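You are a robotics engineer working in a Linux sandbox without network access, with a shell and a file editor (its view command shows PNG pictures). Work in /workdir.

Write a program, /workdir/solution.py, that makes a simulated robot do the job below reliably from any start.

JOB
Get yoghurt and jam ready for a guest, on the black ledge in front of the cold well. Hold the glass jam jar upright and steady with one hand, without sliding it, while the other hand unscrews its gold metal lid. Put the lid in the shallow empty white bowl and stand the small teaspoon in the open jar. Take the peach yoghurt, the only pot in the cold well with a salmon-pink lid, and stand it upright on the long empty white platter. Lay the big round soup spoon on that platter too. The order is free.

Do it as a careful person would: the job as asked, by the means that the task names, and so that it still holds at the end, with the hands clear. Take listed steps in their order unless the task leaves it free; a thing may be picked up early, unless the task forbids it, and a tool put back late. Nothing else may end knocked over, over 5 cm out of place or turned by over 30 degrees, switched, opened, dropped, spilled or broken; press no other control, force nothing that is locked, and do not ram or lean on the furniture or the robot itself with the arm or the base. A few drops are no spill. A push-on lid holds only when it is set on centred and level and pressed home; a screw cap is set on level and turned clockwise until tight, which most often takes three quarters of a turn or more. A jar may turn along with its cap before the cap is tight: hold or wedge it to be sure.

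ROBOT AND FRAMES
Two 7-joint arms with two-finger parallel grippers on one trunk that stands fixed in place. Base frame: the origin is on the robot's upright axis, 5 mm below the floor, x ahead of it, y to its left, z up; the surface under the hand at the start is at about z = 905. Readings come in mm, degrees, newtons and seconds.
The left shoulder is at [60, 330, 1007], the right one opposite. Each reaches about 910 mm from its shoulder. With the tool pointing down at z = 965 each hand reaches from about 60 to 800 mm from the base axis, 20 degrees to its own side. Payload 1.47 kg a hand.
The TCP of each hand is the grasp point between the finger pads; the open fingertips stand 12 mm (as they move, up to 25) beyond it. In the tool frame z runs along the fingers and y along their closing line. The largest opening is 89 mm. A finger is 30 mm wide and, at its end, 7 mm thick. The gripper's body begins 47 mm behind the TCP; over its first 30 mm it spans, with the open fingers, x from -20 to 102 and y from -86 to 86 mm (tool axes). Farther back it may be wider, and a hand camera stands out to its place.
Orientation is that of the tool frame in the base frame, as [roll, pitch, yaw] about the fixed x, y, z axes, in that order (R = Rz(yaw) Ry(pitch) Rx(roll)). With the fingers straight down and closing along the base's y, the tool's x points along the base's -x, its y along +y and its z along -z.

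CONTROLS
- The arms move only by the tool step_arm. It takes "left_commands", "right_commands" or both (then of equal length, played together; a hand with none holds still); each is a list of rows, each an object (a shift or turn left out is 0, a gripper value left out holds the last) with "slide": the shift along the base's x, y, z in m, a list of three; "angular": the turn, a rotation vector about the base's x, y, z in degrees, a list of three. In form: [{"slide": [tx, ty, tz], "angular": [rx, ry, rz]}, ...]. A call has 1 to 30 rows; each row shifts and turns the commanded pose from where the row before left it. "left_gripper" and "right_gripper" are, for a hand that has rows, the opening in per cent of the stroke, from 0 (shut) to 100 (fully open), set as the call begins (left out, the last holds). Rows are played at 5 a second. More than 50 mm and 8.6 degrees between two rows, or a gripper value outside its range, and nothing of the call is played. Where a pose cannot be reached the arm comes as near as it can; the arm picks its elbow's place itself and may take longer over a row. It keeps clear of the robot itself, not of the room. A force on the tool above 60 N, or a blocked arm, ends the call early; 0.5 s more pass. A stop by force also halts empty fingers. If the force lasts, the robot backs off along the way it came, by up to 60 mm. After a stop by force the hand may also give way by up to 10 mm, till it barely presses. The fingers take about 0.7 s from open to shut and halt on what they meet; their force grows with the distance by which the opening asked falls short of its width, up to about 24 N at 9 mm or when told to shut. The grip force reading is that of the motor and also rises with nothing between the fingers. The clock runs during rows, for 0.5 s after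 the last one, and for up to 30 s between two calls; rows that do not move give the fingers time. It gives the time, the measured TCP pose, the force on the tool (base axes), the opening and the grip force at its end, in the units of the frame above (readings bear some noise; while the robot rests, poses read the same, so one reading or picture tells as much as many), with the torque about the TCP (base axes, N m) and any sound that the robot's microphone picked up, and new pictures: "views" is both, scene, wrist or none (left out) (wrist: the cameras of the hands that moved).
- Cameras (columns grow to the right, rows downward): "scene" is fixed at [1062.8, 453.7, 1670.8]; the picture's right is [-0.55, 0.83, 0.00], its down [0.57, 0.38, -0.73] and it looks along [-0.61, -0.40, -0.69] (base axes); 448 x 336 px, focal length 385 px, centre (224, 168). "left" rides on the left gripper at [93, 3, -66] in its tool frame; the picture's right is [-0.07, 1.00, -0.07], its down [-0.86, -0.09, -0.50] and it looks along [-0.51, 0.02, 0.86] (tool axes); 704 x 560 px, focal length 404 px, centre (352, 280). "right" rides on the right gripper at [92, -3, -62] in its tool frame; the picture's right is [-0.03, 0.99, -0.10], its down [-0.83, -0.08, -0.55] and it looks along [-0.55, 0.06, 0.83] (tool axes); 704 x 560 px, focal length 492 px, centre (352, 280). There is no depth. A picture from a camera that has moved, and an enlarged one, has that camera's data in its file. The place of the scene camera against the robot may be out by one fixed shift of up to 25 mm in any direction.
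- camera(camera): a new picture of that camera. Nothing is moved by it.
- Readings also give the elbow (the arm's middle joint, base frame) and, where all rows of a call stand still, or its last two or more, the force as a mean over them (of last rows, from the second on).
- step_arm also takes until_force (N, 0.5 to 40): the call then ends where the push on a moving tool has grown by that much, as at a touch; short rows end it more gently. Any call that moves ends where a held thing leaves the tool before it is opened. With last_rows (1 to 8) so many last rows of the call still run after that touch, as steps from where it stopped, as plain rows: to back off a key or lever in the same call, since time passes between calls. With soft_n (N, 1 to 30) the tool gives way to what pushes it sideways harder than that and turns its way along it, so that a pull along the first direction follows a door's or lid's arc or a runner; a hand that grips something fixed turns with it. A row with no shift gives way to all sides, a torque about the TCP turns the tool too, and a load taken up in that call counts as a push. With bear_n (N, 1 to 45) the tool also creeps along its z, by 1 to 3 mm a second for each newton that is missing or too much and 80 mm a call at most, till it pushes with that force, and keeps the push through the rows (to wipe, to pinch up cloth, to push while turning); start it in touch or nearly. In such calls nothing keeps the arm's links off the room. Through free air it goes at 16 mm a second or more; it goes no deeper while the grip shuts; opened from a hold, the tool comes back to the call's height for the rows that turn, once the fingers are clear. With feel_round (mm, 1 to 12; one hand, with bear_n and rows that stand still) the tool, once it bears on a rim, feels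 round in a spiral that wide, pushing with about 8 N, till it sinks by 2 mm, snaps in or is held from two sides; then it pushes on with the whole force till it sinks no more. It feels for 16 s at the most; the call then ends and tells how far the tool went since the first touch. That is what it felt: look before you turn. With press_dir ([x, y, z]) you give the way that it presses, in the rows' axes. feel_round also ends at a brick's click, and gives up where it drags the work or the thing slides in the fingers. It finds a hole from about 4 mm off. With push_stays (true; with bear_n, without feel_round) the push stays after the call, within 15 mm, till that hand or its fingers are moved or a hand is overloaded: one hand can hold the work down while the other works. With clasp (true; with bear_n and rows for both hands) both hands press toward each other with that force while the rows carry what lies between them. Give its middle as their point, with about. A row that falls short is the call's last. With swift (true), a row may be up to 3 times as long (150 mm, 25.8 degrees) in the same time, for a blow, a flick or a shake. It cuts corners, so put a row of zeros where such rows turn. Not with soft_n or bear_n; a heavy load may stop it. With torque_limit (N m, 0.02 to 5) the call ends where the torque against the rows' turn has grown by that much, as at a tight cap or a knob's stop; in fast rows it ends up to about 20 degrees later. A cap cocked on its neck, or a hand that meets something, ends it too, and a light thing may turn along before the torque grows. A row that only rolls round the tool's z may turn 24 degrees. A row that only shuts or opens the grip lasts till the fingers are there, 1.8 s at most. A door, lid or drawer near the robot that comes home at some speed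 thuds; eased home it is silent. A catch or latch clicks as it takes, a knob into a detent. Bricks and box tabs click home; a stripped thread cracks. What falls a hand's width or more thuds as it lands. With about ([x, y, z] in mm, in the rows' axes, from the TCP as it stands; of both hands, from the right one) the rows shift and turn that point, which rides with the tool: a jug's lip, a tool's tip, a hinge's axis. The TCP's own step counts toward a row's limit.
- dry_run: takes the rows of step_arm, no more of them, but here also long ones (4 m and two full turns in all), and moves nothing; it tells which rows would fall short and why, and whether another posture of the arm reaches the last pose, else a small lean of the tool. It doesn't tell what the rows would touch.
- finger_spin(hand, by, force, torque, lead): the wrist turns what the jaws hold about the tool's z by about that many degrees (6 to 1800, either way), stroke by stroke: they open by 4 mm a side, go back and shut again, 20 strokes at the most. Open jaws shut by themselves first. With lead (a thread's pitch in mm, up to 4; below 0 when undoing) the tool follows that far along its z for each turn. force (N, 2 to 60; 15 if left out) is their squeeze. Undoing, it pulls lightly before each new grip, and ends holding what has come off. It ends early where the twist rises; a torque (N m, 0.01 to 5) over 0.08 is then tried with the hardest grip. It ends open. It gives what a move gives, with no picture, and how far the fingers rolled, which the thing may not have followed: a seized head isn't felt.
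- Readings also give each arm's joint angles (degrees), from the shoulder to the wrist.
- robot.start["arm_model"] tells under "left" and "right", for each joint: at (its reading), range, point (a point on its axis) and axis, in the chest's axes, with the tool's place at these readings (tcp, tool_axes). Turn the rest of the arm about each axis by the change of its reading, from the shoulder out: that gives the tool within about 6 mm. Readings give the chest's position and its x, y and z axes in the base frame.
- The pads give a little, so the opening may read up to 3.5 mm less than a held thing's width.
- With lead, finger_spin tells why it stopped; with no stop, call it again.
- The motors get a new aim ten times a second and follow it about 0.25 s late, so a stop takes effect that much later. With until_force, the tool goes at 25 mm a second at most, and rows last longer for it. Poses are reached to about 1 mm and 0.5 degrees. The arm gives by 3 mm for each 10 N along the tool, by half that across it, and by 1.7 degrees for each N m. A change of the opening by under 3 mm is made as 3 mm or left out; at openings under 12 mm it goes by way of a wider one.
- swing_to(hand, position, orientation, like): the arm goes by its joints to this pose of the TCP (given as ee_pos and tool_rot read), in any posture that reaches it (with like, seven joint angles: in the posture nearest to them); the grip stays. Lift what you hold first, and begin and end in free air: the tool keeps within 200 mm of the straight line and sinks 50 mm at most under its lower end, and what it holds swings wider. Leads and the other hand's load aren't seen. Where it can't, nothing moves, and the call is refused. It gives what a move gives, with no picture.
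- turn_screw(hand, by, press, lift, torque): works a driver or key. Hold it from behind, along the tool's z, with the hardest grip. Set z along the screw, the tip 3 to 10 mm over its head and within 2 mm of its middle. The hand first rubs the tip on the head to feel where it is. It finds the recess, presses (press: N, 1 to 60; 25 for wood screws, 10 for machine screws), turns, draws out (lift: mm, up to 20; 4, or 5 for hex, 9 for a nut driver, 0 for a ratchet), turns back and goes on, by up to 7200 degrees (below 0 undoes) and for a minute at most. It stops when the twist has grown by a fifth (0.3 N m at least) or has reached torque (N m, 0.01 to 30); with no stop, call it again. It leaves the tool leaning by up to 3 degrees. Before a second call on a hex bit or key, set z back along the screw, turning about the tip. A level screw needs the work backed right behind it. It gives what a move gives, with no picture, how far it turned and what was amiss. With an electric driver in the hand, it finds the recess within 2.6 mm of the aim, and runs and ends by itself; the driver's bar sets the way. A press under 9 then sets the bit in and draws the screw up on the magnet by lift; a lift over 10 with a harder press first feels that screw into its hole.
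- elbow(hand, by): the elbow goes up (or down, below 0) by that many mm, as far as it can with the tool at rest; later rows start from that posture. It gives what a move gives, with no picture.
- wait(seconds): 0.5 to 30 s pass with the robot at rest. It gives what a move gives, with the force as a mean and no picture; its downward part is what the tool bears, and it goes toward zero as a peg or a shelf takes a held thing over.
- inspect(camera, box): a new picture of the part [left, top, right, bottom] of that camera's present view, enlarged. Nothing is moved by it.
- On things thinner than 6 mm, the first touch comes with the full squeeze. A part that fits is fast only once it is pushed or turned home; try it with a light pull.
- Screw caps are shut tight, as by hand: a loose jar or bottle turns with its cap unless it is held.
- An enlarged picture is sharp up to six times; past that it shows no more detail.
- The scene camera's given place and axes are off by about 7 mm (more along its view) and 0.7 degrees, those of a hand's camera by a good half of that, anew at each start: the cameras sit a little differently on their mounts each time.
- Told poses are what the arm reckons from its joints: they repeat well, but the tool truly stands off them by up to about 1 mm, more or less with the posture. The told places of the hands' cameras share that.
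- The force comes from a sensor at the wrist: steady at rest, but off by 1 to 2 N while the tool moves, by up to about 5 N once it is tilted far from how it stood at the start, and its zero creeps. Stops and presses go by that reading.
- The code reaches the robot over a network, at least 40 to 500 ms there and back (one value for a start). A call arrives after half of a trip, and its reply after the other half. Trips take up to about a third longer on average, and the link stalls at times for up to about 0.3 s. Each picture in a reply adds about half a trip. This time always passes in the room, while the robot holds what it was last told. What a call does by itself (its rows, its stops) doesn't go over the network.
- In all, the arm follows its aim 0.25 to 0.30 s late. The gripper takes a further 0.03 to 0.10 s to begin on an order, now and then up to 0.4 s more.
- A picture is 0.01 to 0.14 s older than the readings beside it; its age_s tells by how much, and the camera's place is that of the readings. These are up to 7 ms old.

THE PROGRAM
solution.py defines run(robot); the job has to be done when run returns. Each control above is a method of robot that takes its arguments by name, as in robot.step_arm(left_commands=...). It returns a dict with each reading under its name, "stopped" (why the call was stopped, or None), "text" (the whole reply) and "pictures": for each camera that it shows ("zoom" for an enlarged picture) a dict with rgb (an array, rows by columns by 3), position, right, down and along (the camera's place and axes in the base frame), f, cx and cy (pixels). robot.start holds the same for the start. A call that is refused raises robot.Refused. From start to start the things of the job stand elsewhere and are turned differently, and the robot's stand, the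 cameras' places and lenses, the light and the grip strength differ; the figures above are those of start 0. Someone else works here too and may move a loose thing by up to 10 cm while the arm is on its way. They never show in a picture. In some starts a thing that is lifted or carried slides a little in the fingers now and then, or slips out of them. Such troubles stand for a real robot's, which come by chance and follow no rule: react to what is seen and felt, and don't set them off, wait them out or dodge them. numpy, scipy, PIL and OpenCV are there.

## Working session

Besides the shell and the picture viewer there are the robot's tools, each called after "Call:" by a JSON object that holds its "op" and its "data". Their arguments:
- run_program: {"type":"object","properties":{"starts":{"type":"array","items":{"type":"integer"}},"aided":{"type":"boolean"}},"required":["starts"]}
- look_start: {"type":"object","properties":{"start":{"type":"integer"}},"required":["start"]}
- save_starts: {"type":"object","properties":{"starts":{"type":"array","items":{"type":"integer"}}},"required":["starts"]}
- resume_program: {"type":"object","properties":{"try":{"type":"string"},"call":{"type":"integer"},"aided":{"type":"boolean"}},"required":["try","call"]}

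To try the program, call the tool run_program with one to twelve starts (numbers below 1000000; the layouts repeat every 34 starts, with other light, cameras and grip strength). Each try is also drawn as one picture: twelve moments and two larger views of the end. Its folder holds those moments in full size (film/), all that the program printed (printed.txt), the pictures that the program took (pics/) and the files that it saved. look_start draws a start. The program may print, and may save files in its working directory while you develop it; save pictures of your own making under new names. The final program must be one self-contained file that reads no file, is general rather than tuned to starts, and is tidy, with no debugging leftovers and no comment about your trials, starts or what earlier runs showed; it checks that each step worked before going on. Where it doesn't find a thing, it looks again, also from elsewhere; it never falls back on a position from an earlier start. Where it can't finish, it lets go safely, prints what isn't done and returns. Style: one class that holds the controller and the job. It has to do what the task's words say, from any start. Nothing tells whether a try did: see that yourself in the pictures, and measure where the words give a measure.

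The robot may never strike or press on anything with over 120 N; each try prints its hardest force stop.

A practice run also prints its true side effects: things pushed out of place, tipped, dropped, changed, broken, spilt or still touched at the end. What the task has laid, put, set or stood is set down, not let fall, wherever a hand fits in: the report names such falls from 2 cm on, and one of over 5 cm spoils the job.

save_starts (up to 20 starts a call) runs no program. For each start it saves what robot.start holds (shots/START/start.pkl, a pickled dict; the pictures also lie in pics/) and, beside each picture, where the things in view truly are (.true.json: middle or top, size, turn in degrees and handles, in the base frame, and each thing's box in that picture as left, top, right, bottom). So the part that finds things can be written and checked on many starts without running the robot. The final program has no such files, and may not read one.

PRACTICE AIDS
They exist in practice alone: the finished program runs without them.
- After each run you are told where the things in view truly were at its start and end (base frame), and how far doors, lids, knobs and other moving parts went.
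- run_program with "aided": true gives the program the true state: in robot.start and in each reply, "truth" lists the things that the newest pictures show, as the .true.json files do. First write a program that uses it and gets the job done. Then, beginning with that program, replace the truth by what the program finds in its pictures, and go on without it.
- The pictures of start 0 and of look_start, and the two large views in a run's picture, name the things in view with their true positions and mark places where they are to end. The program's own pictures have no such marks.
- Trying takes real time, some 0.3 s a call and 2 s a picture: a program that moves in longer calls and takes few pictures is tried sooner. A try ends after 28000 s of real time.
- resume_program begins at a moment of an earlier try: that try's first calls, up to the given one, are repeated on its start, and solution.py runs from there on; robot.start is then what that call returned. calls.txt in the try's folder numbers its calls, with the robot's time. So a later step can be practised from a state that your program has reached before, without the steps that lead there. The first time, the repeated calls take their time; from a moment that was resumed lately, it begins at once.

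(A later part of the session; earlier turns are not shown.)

Call:
{"op": "run_program", "data": {"starts": [15,24,25,26,27,28,29,30,31,32], "aided": true}}

```text
start 15: the program ran to its end; ended at 403 s after 234 calls; force stops 0; side effects: none; picture: runs/018_start15/film.png
truly, at the start (base frame, mm): apricot jam jar middle [438.0, -217.0, 951.0], turned 49.0 degrees; lid middle [438.0, -217.0, 999.0], turned 73.0 degrees; spare bowl top [430.0, -467.0, 906.0], turned 88.0 degrees; teaspoon middle [577.0, -369.0, 907.0], turned -110.0 degrees; jam top [438.0, -217.0, 904.0], turned 49.0 degrees; peach yoghurt pot middle [782.0, -270.0, 803.0], turned -16.0 degrees; spare platter middle [533.0, 92.0, 910.0], turned 93.0 degrees; soup spoon middle [378.0, -2.0, 909.0], turned -90.0 degrees; spare bowl middle [430.0, -467.0, 924.0], turned 88.0 degrees; fridge thermostat middle [331.0, -190.0, 790.0], turned to -25.0 degrees (shut -75.0, open 75.0); fridge switch middle [335.0, -105.0, 792.0], turned to 10.0 degrees (shut -10.0, open 10.0)
truly, at the end (base frame, mm): apricot jam jar middle [438.0, -217.0, 951.0], turned 50.0 degrees; lid middle [429.0, -466.0, 913.0], turned 35.0 degrees; spare bowl top [429.0, -466.0, 906.0], turned 88.0 degrees; peach yoghurt pot middle [536.0, -1.0, 937.0], turned -1.0 degrees; spare platter middle [533.0, 92.0, 910.0], turned 93.0 degrees; soup spoon middle [517.0, 127.0, 913.0], turned -87.0 degrees; spare bowl middle [429.0, -466.0, 924.0], turned 88.0 degrees
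truly, parts that move: fridge thermostat turns from -75 (shut) to 75 (open) degrees: -25 at the start, -25 to -25 on the way, -25 at the end; fridge switch turns from -10 (shut) to 10 (open) degrees: 10 at the start, 10 to 10 on the way, 10 at the end; kitchen scale tare button slides from 0 (shut) to 2 (open) mm: -0 at the start, -0 to -0 on the way, -0 at the end

start 24: the program ran to its end; ended at 908 s after 507 calls; force stops 0; side effects: teaspoon was dropped, not set down; picture: runs/018_start24/film.png
truly, at the start (base frame, mm): apricot jam jar middle [419.0, -118.0, 952.0], turned 0.0 degrees; lid middle [419.0, -118.0, 1000.0], turned 0.0 degrees; spare bowl top [390.0, -427.0, 907.0], turned 120.0 degrees; teaspoon middle [322.0, -133.0, 908.0], turned -97.0 degrees; jam top [419.0, -118.0, 905.0], turned 0.0 degrees; peach yoghurt pot middle [728.0, -250.0, 804.0], turned -20.0 degrees; spare platter middle [506.0, 333.0, 911.0], turned 82.0 degrees; soup spoon middle [389.0, 61.0, 910.0], turned 47.0 degrees; spare bowl middle [390.0, -427.0, 926.0], turned 120.0 degrees; fridge thermostat middle [284.0, -140.0, 791.0], turned to -25.0 degrees (shut -75.0, open 75.0); fridge switch middle [294.0, -55.0, 793.0], turned to 10.0 degrees (shut -10.0, open 10.0)
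truly, at the end (base frame, mm): apricot jam jar middle [418.0, -117.0, 952.0], turned 0.0 degrees; lid middle [391.0, -428.0, 914.0], turned -40.0 degrees; spare bowl top [391.0, -428.0, 907.0], turned 120.0 degrees; teaspoon middle [416.0, -109.0, 968.0], turned -24.0 degrees; jam top [418.0, -117.0, 905.0], turned 0.0 degrees; peach yoghurt pot middle [493.0, 243.0, 938.0], turned -6.0 degrees; spare platter middle [506.0, 333.0, 911.0], turned 82.0 degrees; soup spoon middle [496.0, 370.0, 914.0], turned 66.0 degrees; spare bowl middle [391.0, -428.0, 926.0], turned 120.0 degrees; cereal bowl middle [558.0, -688.0, 932.0], turned -140.0 degrees; kitchen scale tare button middle [594.0, -496.0, 920.0], slid to -0.0 (shut 0.0, open 2.0); side plate middle [455.0, 860.0, 942.0], turned -97.0 degrees; side plate middle [455.0, 860.0, 935.0], turned -102.0 degrees; side plate middle [455.0, 860.0, 929.0], turned -90.0 degrees; side plate middle [455.0, 860.0, 923.0], turned -89.0 degrees; foil lid middle [493.0, 240.0, 971.0], its own corners [[464.0, 220.0, 971.0], [516.0, 214.0, 971.0], [521.0, 266.0, 971.0], [470.0, 271.0, 971.0]], 100% lying open
truly, parts that move: fridge thermostat turns from -75 (shut) to 75 (open) degrees: -25 at the start, -25 to -25 on the way, -25 at the end; fridge switch turns from -10 (shut) to 10 (open) degrees: 10 at the start, 10 to 10 on the way, 10 at the end; kitchen scale tare button slides from 0 (shut) to 2 (open) mm: -0 at the start, -0 to -0 on the way, -0 at the end
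the teaspoon didn't get to the jar
the teaspoon slipped out of the right hand
the teaspoon is not to be seen
the teaspoon is not to be seen
the right hand missed the teaspoon
the right hand missed the teaspoon
the right hand missed the teaspoon
the right hand missed the teaspoon
the right hand missed the teaspoon
the right hand missed the teaspoon
the right hand missed the teaspoon
not done: the teaspoon hasn't been brought to the jar

start 25: the program ran to its end; ended at 551 s after 270 calls; force stops 0; side effects: none; picture: runs/018_start25/film.png
truly, at the start (base frame, mm): apricot jam jar middle [488.0, -280.0, 952.0], turned -133.0 degrees; lid middle [488.0, -280.0, 1000.0], turned -133.0 degrees; spare bowl top [517.0, -450.0, 906.0], turned -157.0 degrees; teaspoon middle [371.0, -235.0, 907.0], turned 94.0 degrees; jam top [488.0, -280.0, 904.0], turned -133.0 degrees; peach yoghurt pot middle [786.0, -271.0, 803.0], turned -19.0 degrees; spare platter middle [536.0, 27.0, 911.0], turned -92.0 degrees; soup spoon middle [380.0, 179.0, 909.0], turned -90.0 degrees; spare bowl middle [517.0, -450.0, 925.0], turned -157.0 degrees; fridge switch middle [347.0, -87.0, 793.0], turned to 10.0 degrees (shut -10.0, open 10.0); fridge thermostat middle [339.0, -172.0, 790.0], turned to -25.0 degrees (shut -75.0, open 75.0); kitchen scale tare button middle [670.0, -475.0, 919.0], slid to -0.0 (shut 0.0, open 2.0); foil lid middle [676.0, -30.0, 828.0], its own corners [[648.0, -34.0, 829.0], [685.0, -59.0, 837.0], [705.0, -26.0, 826.0], [668.0, -4.0, 819.0]], 100% lying open; foil lid middle [696.0, 12.0, 832.0], its own corners [[672.0, 11.0, 816.0], [687.0, -6.0, 856.0], [721.0, 13.0, 847.0], [704.0, 28.0, 809.0]], 64% lying open
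truly, at the end (base frame, mm): apricot jam jar middle [488.0, -280.0, 952.0], turned -133.0 degrees; lid middle [516.0, -452.0, 913.0], turned -174.0 degrees; spare bowl top [517.0, -451.0, 906.0], turned -157.0 degrees; jam top [488.0, -280.0, 904.0], turned -133.0 degrees; peach yoghurt pot middle [532.0, -67.0, 937.0], turned -5.0 degrees; spare platter middle [536.0, 27.0, 911.0], turned -92.0 degrees; soup spoon middle [521.0, 61.0, 913.0], turned -93.0 degrees; spare bowl middle [517.0, -451.0, 925.0], turned -157.0 degrees; cold well thermostat middle [343.0, 348.0, 790.0], turned to -25.0 degrees (shut -75.0, open 75.0)
truly, parts that move: fridge switch turns from -10 (shut) to 10 (open) degrees: 10 at the start, 10 to 10 on the way, 10 at the end; fridge thermostat turns from -75 (shut) to 75 (open) degrees: -25 at the start, -25 to -25 on the way, -25 at the end; kitchen scale tare button slides from 0 (shut) to 2 (open) mm: -0 at the start, -0 to -0 on the way, -0 at the end; glass cupboard drawer slides from 0 (shut) to 475 (open) mm: 0 at the start, 0 to 0 on the way, 0 at the end; cold well thermostat turns from -75 (shut) to 75 (open) degrees: -25 at the start, -25 to -25 on the way, -25 at the end
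the teaspoon didn't get to the jar
the teaspoon slipped out of the right hand

start 26: the program ran to its end; ended at 470 s after 239 calls; force stops 0; side effects: none; picture: runs/018_start26/film.png
truly, at the start (base frame, mm): apricot jam jar middle [355.0, -72.0, 959.0], turned -128.0 degrees; lid middle [355.0, -72.0, 1007.0], turned -128.0 degrees; spare bowl top [370.0, -421.0, 913.0], turned -39.0 degrees; teaspoon middle [501.0, -21.0, 914.0], turned -78.0 degrees; jam top [355.0, -72.0, 911.0], turned -128.0 degrees; peach yoghurt pot middle [725.0, -264.0, 810.0], turned -20.0 degrees; spare platter middle [500.0, 301.0, 918.0], turned -94.0 degrees; soup spoon middle [324.0, 289.0, 916.0], turned 97.0 degrees; spare bowl middle [370.0, -421.0, 932.0], turned -39.0 degrees; fridge thermostat middle [280.0, -156.0, 797.0], turned to -25.0 degrees (shut -75.0, open 75.0); fridge switch middle [289.0, -71.0, 800.0], turned to 10.0 degrees (shut -10.0, open 10.0); foil lid middle [640.0, 51.0, 833.0], its own corners [[620.0, 71.0, 826.0], [625.0, 26.0, 823.0], [660.0, 32.0, 839.0], [654.0, 75.0, 842.0]], 100% lying open; foil lid middle [640.0, 21.0, 839.0], its own corners [[616.0, 21.0, 823.0], [631.0, 4.0, 863.0], [665.0, 22.0, 854.0], [649.0, 37.0, 816.0]], 64% lying open; foil lid middle [620.0, -21.0, 835.0], its own corners [[591.0, -24.0, 836.0], [628.0, -49.0, 844.0], [648.0, -17.0, 833.0], [612.0, 6.0, 827.0]], 100% lying open; cream cheese portion middle [643.0, 15.0, 834.0], turned -44.0 degrees; butter portion middle [654.0, 170.0, 827.0], turned -48.0 degrees
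truly, at the end (base frame, mm): apricot jam jar middle [355.0, -72.0, 959.0], turned -128.0 degrees; lid middle [369.0, -421.0, 920.0], turned -166.0 degrees; spare bowl top [369.0, -421.0, 913.0], turned -39.0 degrees; jam top [355.0, -72.0, 911.0], turned -128.0 degrees; peach yoghurt pot middle [495.0, 210.0, 944.0], turned -20.0 degrees; spare platter middle [500.0, 301.0, 918.0], turned -94.0 degrees; soup spoon middle [486.0, 337.0, 920.0], turned 101.0 degrees; spare bowl middle [369.0, -421.0, 932.0], turned -39.0 degrees; side plate middle [445.0, 845.0, 948.0], turned -96.0 degrees
truly, parts that move: fridge thermostat turns from -75 (shut) to 75 (open) degrees: -25 at the start, -25 to -25 on the way, -25 at the end; fridge switch turns from -10 (shut) to 10 (open) degrees: 10 at the start, 10 to 10 on the way, 10 at the end; kitchen scale tare button slides from 0 (shut) to 2 (open) mm: -0 at the start, -0 to -0 on the way, -0 at the end; glass cupboard drawer slides from 0 (shut) to 475 (open) mm: 0 at the start, 0 to 0 on the way, 0 at the end; cold well thermostat turns from -75 (shut) to 75 (open) degrees: -25 at the start, -25 to -25 on the way, -25 at the end

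start 27: the program ran to its end; ended at 593 s after 286 calls; force stops 0; side effects: none; picture: runs/018_start27/film.png
truly, at the start (base frame, mm): apricot jam jar middle [513.0, 158.0, 950.0], turned 99.0 degrees; lid middle [513.0, 158.0, 998.0], turned 99.0 degrees; spare bowl top [410.0, -221.0, 905.0], turned 91.0 degrees; teaspoon middle [358.0, -12.0, 906.0], turned -44.0 degrees; jam top [513.0, 158.0, 903.0], turned 99.0 degrees; peach yoghurt pot middle [714.0, -180.0, 802.0], turned -16.0 degrees; spare platter middle [455.0, 485.0, 909.0], turned 85.0 degrees; soup spoon middle [299.0, 371.0, 908.0], turned -95.0 degrees; spare bowl middle [410.0, -221.0, 924.0], turned 91.0 degrees; fridge switch middle [268.0, -14.0, 791.0], turned to 10.0 degrees (shut -10.0, open 10.0); fridge thermostat middle [263.0, -99.0, 789.0], turned to -25.0 degrees (shut -75.0, open 75.0); serving fork middle [598.0, 398.0, 782.0], turned -105.0 degrees; butter portion middle [618.0, 286.0, 812.0], turned 111.0 degrees; foil lid middle [595.0, 56.0, 826.0], its own corners [[566.0, 51.0, 828.0], [605.0, 28.0, 835.0], [623.0, 61.0, 824.0], [585.0, 82.0, 818.0]], 100% lying open; butter portion middle [618.0, 249.0, 819.0], turned -44.0 degrees; butter portion middle [598.0, 264.0, 799.0], turned 87.0 degrees
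truly, at the end (base frame, mm): apricot jam jar middle [513.0, 160.0, 950.0], turned 100.0 degrees; lid middle [409.0, -218.0, 912.0], turned 60.0 degrees; spare bowl top [409.0, -220.0, 905.0], turned 91.0 degrees; teaspoon middle [514.0, 161.0, 965.0], turned -135.0 degrees; peach yoghurt pot middle [446.0, 393.0, 936.0], turned -14.0 degrees; spare platter middle [455.0, 485.0, 909.0], turned 85.0 degrees; soup spoon middle [444.0, 524.0, 912.0], turned -94.0 degrees; foil lid middle [445.0, 391.0, 969.0], its own corners [[415.0, 374.0, 969.0], [465.0, 361.0, 969.0], [477.0, 412.0, 969.0], [427.0, 424.0, 969.0]], 100% lying open; side plate middle [368.0, 910.0, 940.0], turned -93.0 degrees; side plate middle [368.0, 910.0, 933.0], turned -98.0 degrees; side plate middle [368.0, 910.0, 927.0], turned -86.0 degrees; side plate middle [368.0, 910.0, 921.0], turned -86.0 degrees; spare bowl middle [409.0, -220.0, 924.0], turned 91.0 degrees
truly, parts that move: fridge switch turns from -10 (shut) to 10 (open) degrees: 10 at the start, 10 to 10 on the way, 10 at the end; fridge thermostat turns from -75 (shut) to 75 (open) degrees: -25 at the start, -25 to -25 on the way, -25 at the end; kitchen scale tare button slides from 0 (shut) to 2 (open) mm: -0 at the start, -0 to -0 on the way, -0 at the end
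the lid isn't where it was

start 28: the program ran to its end; ended at 456 s after 279 calls; force stops 0; side effects: none; picture: runs/018_start28/film.png
truly, at the start (base frame, mm): apricot jam jar middle [559.0, -69.0, 959.0], turned -163.0 degrees; lid middle [559.0, -69.0, 1008.0], turned -88.0 degrees; spare bowl top [547.0, -434.0, 914.0], turned 167.0 degrees; teaspoon middle [567.0, -232.0, 915.0], turned -42.0 degrees; jam top [559.0, -69.0, 912.0], turned -163.0 degrees; peach yoghurt pot middle [785.0, -170.0, 811.0], turned -12.0 degrees; spare platter middle [477.0, 153.0, 918.0], turned -84.0 degrees; soup spoon middle [332.0, 111.0, 917.0], turned 98.0 degrees; spare bowl middle [547.0, -434.0, 933.0], turned 167.0 degrees; fridge switch middle [326.0, -40.0, 800.0], turned to 10.0 degrees (shut -10.0, open 10.0); fridge thermostat middle [329.0, -125.0, 798.0], turned to -25.0 degrees (shut -75.0, open 75.0)
truly, at the end (base frame, mm): apricot jam jar middle [559.0, -68.0, 959.0], turned -163.0 degrees; lid middle [546.0, -435.0, 921.0], turned 149.0 degrees; spare bowl top [547.0, -435.0, 914.0], turned 168.0 degrees; teaspoon middle [571.0, -67.0, 979.0], turned -174.0 degrees; jam top [559.0, -68.0, 912.0], turned -163.0 degrees; peach yoghurt pot middle [486.0, 63.0, 945.0], turned -10.0 degrees; spare platter middle [477.0, 153.0, 918.0], turned -84.0 degrees; soup spoon middle [458.0, 185.0, 921.0], turned 109.0 degrees; spare bowl middle [547.0, -435.0, 933.0], turned 168.0 degrees
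truly, parts that move: fridge switch turns from -10 (shut) to 10 (open) degrees: 10 at the start, 10 to 10 on the way, 10 at the end; fridge thermostat turns from -75 (shut) to 75 (open) degrees: -25 at the start, -25 to -25 on the way, -25 at the end; kitchen scale tare button slides from 0 (shut) to 2 (open) mm: -0 at the start, -0 to -0 on the way, -0 at the end; cold well thermostat turns from -75 (shut) to 75 (open) degrees: -25 at the start, -25 to -25 on the way, -25 at the end; glass cupboard drawer slides from 0 (shut) to 475 (open) mm: 0 at the start, 0 to 0 on the way, 0 at the end
the soup spoon isn't where it was
the teaspoon isn't where it was

start 29: the program ran to its end; ended at 565 s after 286 calls; force stops 0; side effects: none; picture: runs/018_start29/film.png
truly, at the start (base frame, mm): apricot jam jar middle [345.0, 96.0, 960.0], turned 155.0 degrees; lid middle [345.0, 96.0, 1008.0], turned 155.0 degrees; spare bowl top [410.0, -472.0, 914.0], turned -50.0 degrees; teaspoon middle [490.0, -134.0, 915.0], turned 164.0 degrees; jam top [345.0, 96.0, 912.0], turned 155.0 degrees; peach yoghurt pot middle [739.0, -294.0, 811.0], turned -21.0 degrees; spare platter middle [537.0, 383.0, 919.0], turned 81.0 degrees; soup spoon middle [392.0, 459.0, 918.0], turned -93.0 degrees; fridge switch middle [308.0, -93.0, 801.0], turned to 10.0 degrees (shut -10.0, open 10.0)
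truly, at the end (base frame, mm): apricot jam jar middle [346.0, 95.0, 960.0], turned 154.0 degrees; lid middle [410.0, -472.0, 921.0], turned -66.0 degrees; spare bowl top [410.0, -472.0, 914.0], turned -50.0 degrees; teaspoon middle [344.0, 97.0, 975.0], turned -96.0 degrees; jam top [346.0, 95.0, 912.0], turned 154.0 degrees; peach yoghurt pot middle [524.0, 290.0, 945.0], turned -20.0 degrees; spare platter middle [537.0, 383.0, 919.0], turned 81.0 degrees; soup spoon middle [526.0, 422.0, 922.0], turned -99.0 degrees; spare bowl middle [410.0, -472.0, 933.0], turned -50.0 degrees; side plate middle [481.0, 819.0, 949.0], turned -97.0 degrees; side plate middle [481.0, 820.0, 943.0], turned -102.0 degrees; side plate middle [481.0, 819.0, 937.0], turned -91.0 degrees; side plate middle [481.0, 820.0, 931.0], turned -90.0 degrees; foil lid middle [523.0, 288.0, 978.0], its own corners [[491.0, 274.0, 979.0], [539.0, 257.0, 979.0], [557.0, 306.0, 979.0], [508.0, 323.0, 979.0]], 100% lying open; side plate middle [481.0, 820.0, 924.0], turned -96.0 degrees; kitchen scale tare button middle [614.0, -537.0, 927.0], slid to -0.0 (shut 0.0, open 2.0)
truly, parts that move: fridge switch turns from -10 (shut) to 10 (open) degrees: 10 at the start, 10 to 10 on the way, 10 at the end; kitchen scale tare button slides from 0 (shut) to 2 (open) mm: -0 at the start, -0 to -0 on the way, -0 at the end; fridge thermostat turns from -75 (shut) to 75 (open) degrees: -25 at the start, -25 to -25 on the way, -25 at the end; cold well thermostat turns from -75 (shut) to 75 (open) degrees: -25 at the start, -25 to -25 on the way, -25 at the end; cooling switch turns from -10 (shut) to 10 (open) degrees: 10 at the start, 10 to 10 on the way, 10 at the end; canopy light switch turns from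 -10 (shut) to 10 (open) degrees: 10 at the start, 10 to 10 on the way, 10 at the end
the left hand can't get out of the way

start 30: the program ran to its end; ended at 569 s after 284 calls; force stops 0; side effects: none; picture: runs/018_start30/film.png
truly, at the start (base frame, mm): apricot jam jar middle [539.0, 63.0, 946.0], turned 41.0 degrees; lid middle [539.0, 63.0, 994.0], turned 103.0 degrees; spare bowl top [320.0, -458.0, 900.0], turned 145.0 degrees; teaspoon middle [380.0, -204.0, 901.0], turned 157.0 degrees; jam top [539.0, 63.0, 898.0], turned 41.0 degrees; peach yoghurt pot middle [692.0, -369.0, 797.0], turned -25.0 degrees; spare platter middle [504.0, 296.0, 905.0], turned 83.0 degrees; soup spoon middle [418.0, -15.0, 904.0], turned 78.0 degrees; spare bowl middle [320.0, -458.0, 919.0], turned 145.0 degrees; cold well thermostat middle [319.0, 294.0, 784.0], turned to -25.0 degrees (shut -75.0, open 75.0); fridge switch middle [276.0, -138.0, 787.0], turned to 10.0 degrees (shut -10.0, open 10.0); fridge thermostat middle [259.0, -222.0, 784.0], turned to -25.0 degrees (shut -75.0, open 75.0)
truly, at the end (base frame, mm): apricot jam jar middle [539.0, 64.0, 946.0], turned 42.0 degrees; lid middle [321.0, -456.0, 907.0], turned 13.0 degrees; spare bowl top [321.0, -457.0, 900.0], turned 145.0 degrees; peach yoghurt pot middle [494.0, 206.0, 931.0], turned -25.0 degrees; spare platter middle [504.0, 296.0, 905.0], turned 83.0 degrees; soup spoon middle [493.0, 333.0, 908.0], turned 95.0 degrees; spare bowl middle [321.0, -457.0, 919.0], turned 145.0 degrees; cereal bowl middle [480.0, -831.0, 927.0], turned -51.0 degrees
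truly, parts that move: cold well thermostat turns from -75 (shut) to 75 (open) degrees: -25 at the start, -25 to -25 on the way, -25 at the end; fridge switch turns from -10 (shut) to 10 (open) degrees: 10 at the start, 10 to 10 on the way, 10 at the end; fridge thermostat turns from -75 (shut) to 75 (open) degrees: -25 at the start, -25 to -25 on the way, -25 at the end; kitchen scale tare button slides from 0 (shut) to 2 (open) mm: -0 at the start, -0 to -0 on the way, -0 at the end
the soup spoon isn't where it was
the lid isn't where it was

start 31: the program ran to its end; ended at 481 s after 285 calls; force stops 0; side effects: none; picture: runs/018_start31/film.png
truly, at the start (base frame, mm): apricot jam jar middle [327.0, 89.0, 955.0], turned -127.0 degrees; lid middle [327.0, 89.0, 1004.0], turned -58.0 degrees; spare bowl top [449.0, -240.0, 909.0], turned 106.0 degrees; teaspoon middle [382.0, -35.0, 910.0], turned 153.0 degrees; peach yoghurt pot middle [717.0, -287.0, 806.0], turned -21.0 degrees; spare platter middle [480.0, 382.0, 914.0], turned -93.0 degrees; soup spoon middle [330.0, 254.0, 913.0], turned 78.0 degrees; cold well thermostat middle [300.0, 350.0, 793.0], turned to -25.0 degrees (shut -75.0, open 75.0); spare bowl middle [449.0, -240.0, 928.0], turned 106.0 degrees; cooling switch middle [312.0, 435.0, 796.0], turned to 10.0 degrees (shut -10.0, open 10.0); fridge switch middle [286.0, -84.0, 796.0], turned to 10.0 degrees (shut -10.0, open 10.0); canopy light switch middle [315.0, 510.0, 796.0], turned to 10.0 degrees (shut -10.0, open 10.0)
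truly, at the end (base frame, mm): apricot jam jar middle [328.0, 88.0, 955.0], turned -127.0 degrees; lid middle [449.0, -240.0, 916.0], turned -177.0 degrees; spare bowl top [450.0, -240.0, 909.0], turned 106.0 degrees; peach yoghurt pot middle [476.0, 292.0, 940.0], turned -34.0 degrees; spare platter middle [480.0, 382.0, 914.0], turned -93.0 degrees; soup spoon middle [465.0, 418.0, 917.0], turned 87.0 degrees; canopy light switch middle [315.0, 510.0, 796.0], turned to 10.0 degrees (shut -10.0, open 10.0); foil lid middle [475.0, 290.0, 974.0], its own corners [[440.0, 285.0, 974.0], [482.0, 256.0, 974.0], [512.0, 298.0, 974.0], [469.0, 327.0, 974.0]], 100% lying open; cooling switch middle [312.0, 435.0, 796.0], turned to 10.0 degrees (shut -10.0, open 10.0); cold well thermostat middle [300.0, 350.0, 793.0], turned to -25.0 degrees (shut -75.0, open 75.0); spare bowl middle [450.0, -240.0, 928.0], turned 106.0 degrees
truly, parts that move: cold well thermostat turns from -75 (shut) to 75 (open) degrees: -25 at the start, -25 to -25 on the way, -25 at the end; cooling switch turns from -10 (shut) to 10 (open) degrees: 10 at the start, 10 to 10 on the way, 10 at the end; fridge switch turns from -10 (shut) to 10 (open) degrees: 10 at the start, 10 to 10 on the way, 10 at the end; canopy light switch turns from -10 (shut) to 10 (open) degrees: 10 at the start, 10 to 10 on the way, 10 at the end; kitchen scale tare button slides from 0 (shut) to 2 (open) mm: -0 at the start, -0 to -0 on the way, -0 at the end; fridge thermostat turns from -75 (shut) to 75 (open) degrees: -25 at the start, -25 to -25 on the way, -25 at the end
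the teaspoon isn't where it was

start 32: the program ran to its end; ended at 430 s after 236 calls; force stops 0; side effects: none; picture: runs/018_start32/film.png
truly, at the start (base frame, mm): apricot jam jar middle [333.0, -48.0, 950.0], turned 81.0 degrees; lid middle [333.0, -48.0, 998.0], turned 81.0 degrees; spare bowl top [456.0, -418.0, 904.0], turned 50.0 degrees; teaspoon middle [502.0, -75.0, 906.0], turned -67.0 degrees; peach yoghurt pot middle [735.0, -235.0, 801.0], turned -13.0 degrees; spare platter middle [418.0, 336.0, 909.0], turned -85.0 degrees; soup spoon middle [292.0, 176.0, 908.0], turned 95.0 degrees; spare bowl middle [456.0, -418.0, 923.0], turned 50.0 degrees; fridge thermostat middle [281.0, -176.0, 789.0], turned to -25.0 degrees (shut -75.0, open 75.0); fridge switch middle [281.0, -91.0, 791.0], turned to 10.0 degrees (shut -10.0, open 10.0); foil lid middle [604.0, -5.0, 826.0], its own corners [[576.0, -12.0, 828.0], [616.0, -32.0, 835.0], [632.0, 2.0, 824.0], [593.0, 21.0, 818.0]], 100% lying open
truly, at the end (base frame, mm): apricot jam jar middle [333.0, -48.0, 950.0], turned 81.0 degrees; lid middle [457.0, -419.0, 911.0], turned 40.0 degrees; spare bowl top [457.0, -418.0, 904.0], turned 51.0 degrees; peach yoghurt pot middle [427.0, 243.0, 935.0], turned -11.0 degrees; spare platter middle [418.0, 336.0, 909.0], turned -85.0 degrees; soup spoon middle [400.0, 370.0, 912.0], turned 109.0 degrees; spare bowl middle [457.0, -418.0, 923.0], turned 51.0 degrees; foil lid middle [426.0, 241.0, 969.0], its own corners [[396.0, 223.0, 969.0], [447.0, 213.0, 969.0], [457.0, 264.0, 969.0], [407.0, 274.0, 968.0]], 100% lying open
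truly, parts that move: fridge thermostat turns from -75 (shut) to 75 (open) degrees: -25 at the start, -25 to -25 on the way, -25 at the end; fridge switch turns from -10 (shut) to 10 (open) degrees: 10 at the start, 10 to 10 on the way, 10 at the end; kitchen scale tare button slides from 0 (shut) to 2 (open) mm: -0 at the start, -0 to -0 on the way, -0 at the end; cold well thermostat turns from -75 (shut) to 75 (open) degrees: -25 at the start, -25 to -25 on the way, -25 at the end
```

```bash
cd /workdir && wc -l src/*.py && ls runs | tail -15 && cat dev/build.sh && cat dev/s.sh dev/l.sh
```

```text
  190 src/a_geometry.py
  157 src/b_vision.py
  205 src/bb_shapes.py
  232 src/c_motion.py
  643 src/d_job.py
 1427 total
017_start19
017_start20
017_start21
017_start22
017_start9
018_start15
018_start24
018_start25
018_start26
018_start27
018_start28
018_start29
018_start30
018_start31
018_start32
cd /workdir; cat src/a_geometry.py src/b_vision.py src/bb_shapes.py src/c_motion.py src/d_job.py dev/trace.py > solution.py; python3 -c "import solution"
# summary of runs: s.sh runs/015*
for d in "$@"; do echo "== $d"; head -${P:-8} $d/printed.txt | cut -c1-150; grep -e '^GRASP' -e '^CARRY' -e '^TROUBLE' -e '^SLIPPED' -e '^JARPLAN' -e REFUSED -e 'leant' -e 'hardest' -e 'thud' -e '^cpu' $d/log.txt | sed -e 's/np.float64//g' -e 's/  */ /g' -e 's/, /,/g' | cut -c1-${W:-110}; done
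# usage: l.sh dir [from-pattern] [maxlines]
grep -v -e swing -e snapshot -e in_reach -e lid_comes -e roll/ -e '^FIND' -e '^POTS' $1/log.txt | sed -n "/${2:-GRASP}/,\$p" | sed -e 's/ q \[[^]]*\]//' -e "s/'until_force'/uf/" -e "s/'[a-z]*_gripper'/g/" -e 's/\(\.[0-9][0-9]\)[0-9]*/\1/g' -e 's/, /,/g' | cut -c1-${W:-190} | head -${3:-200}
```

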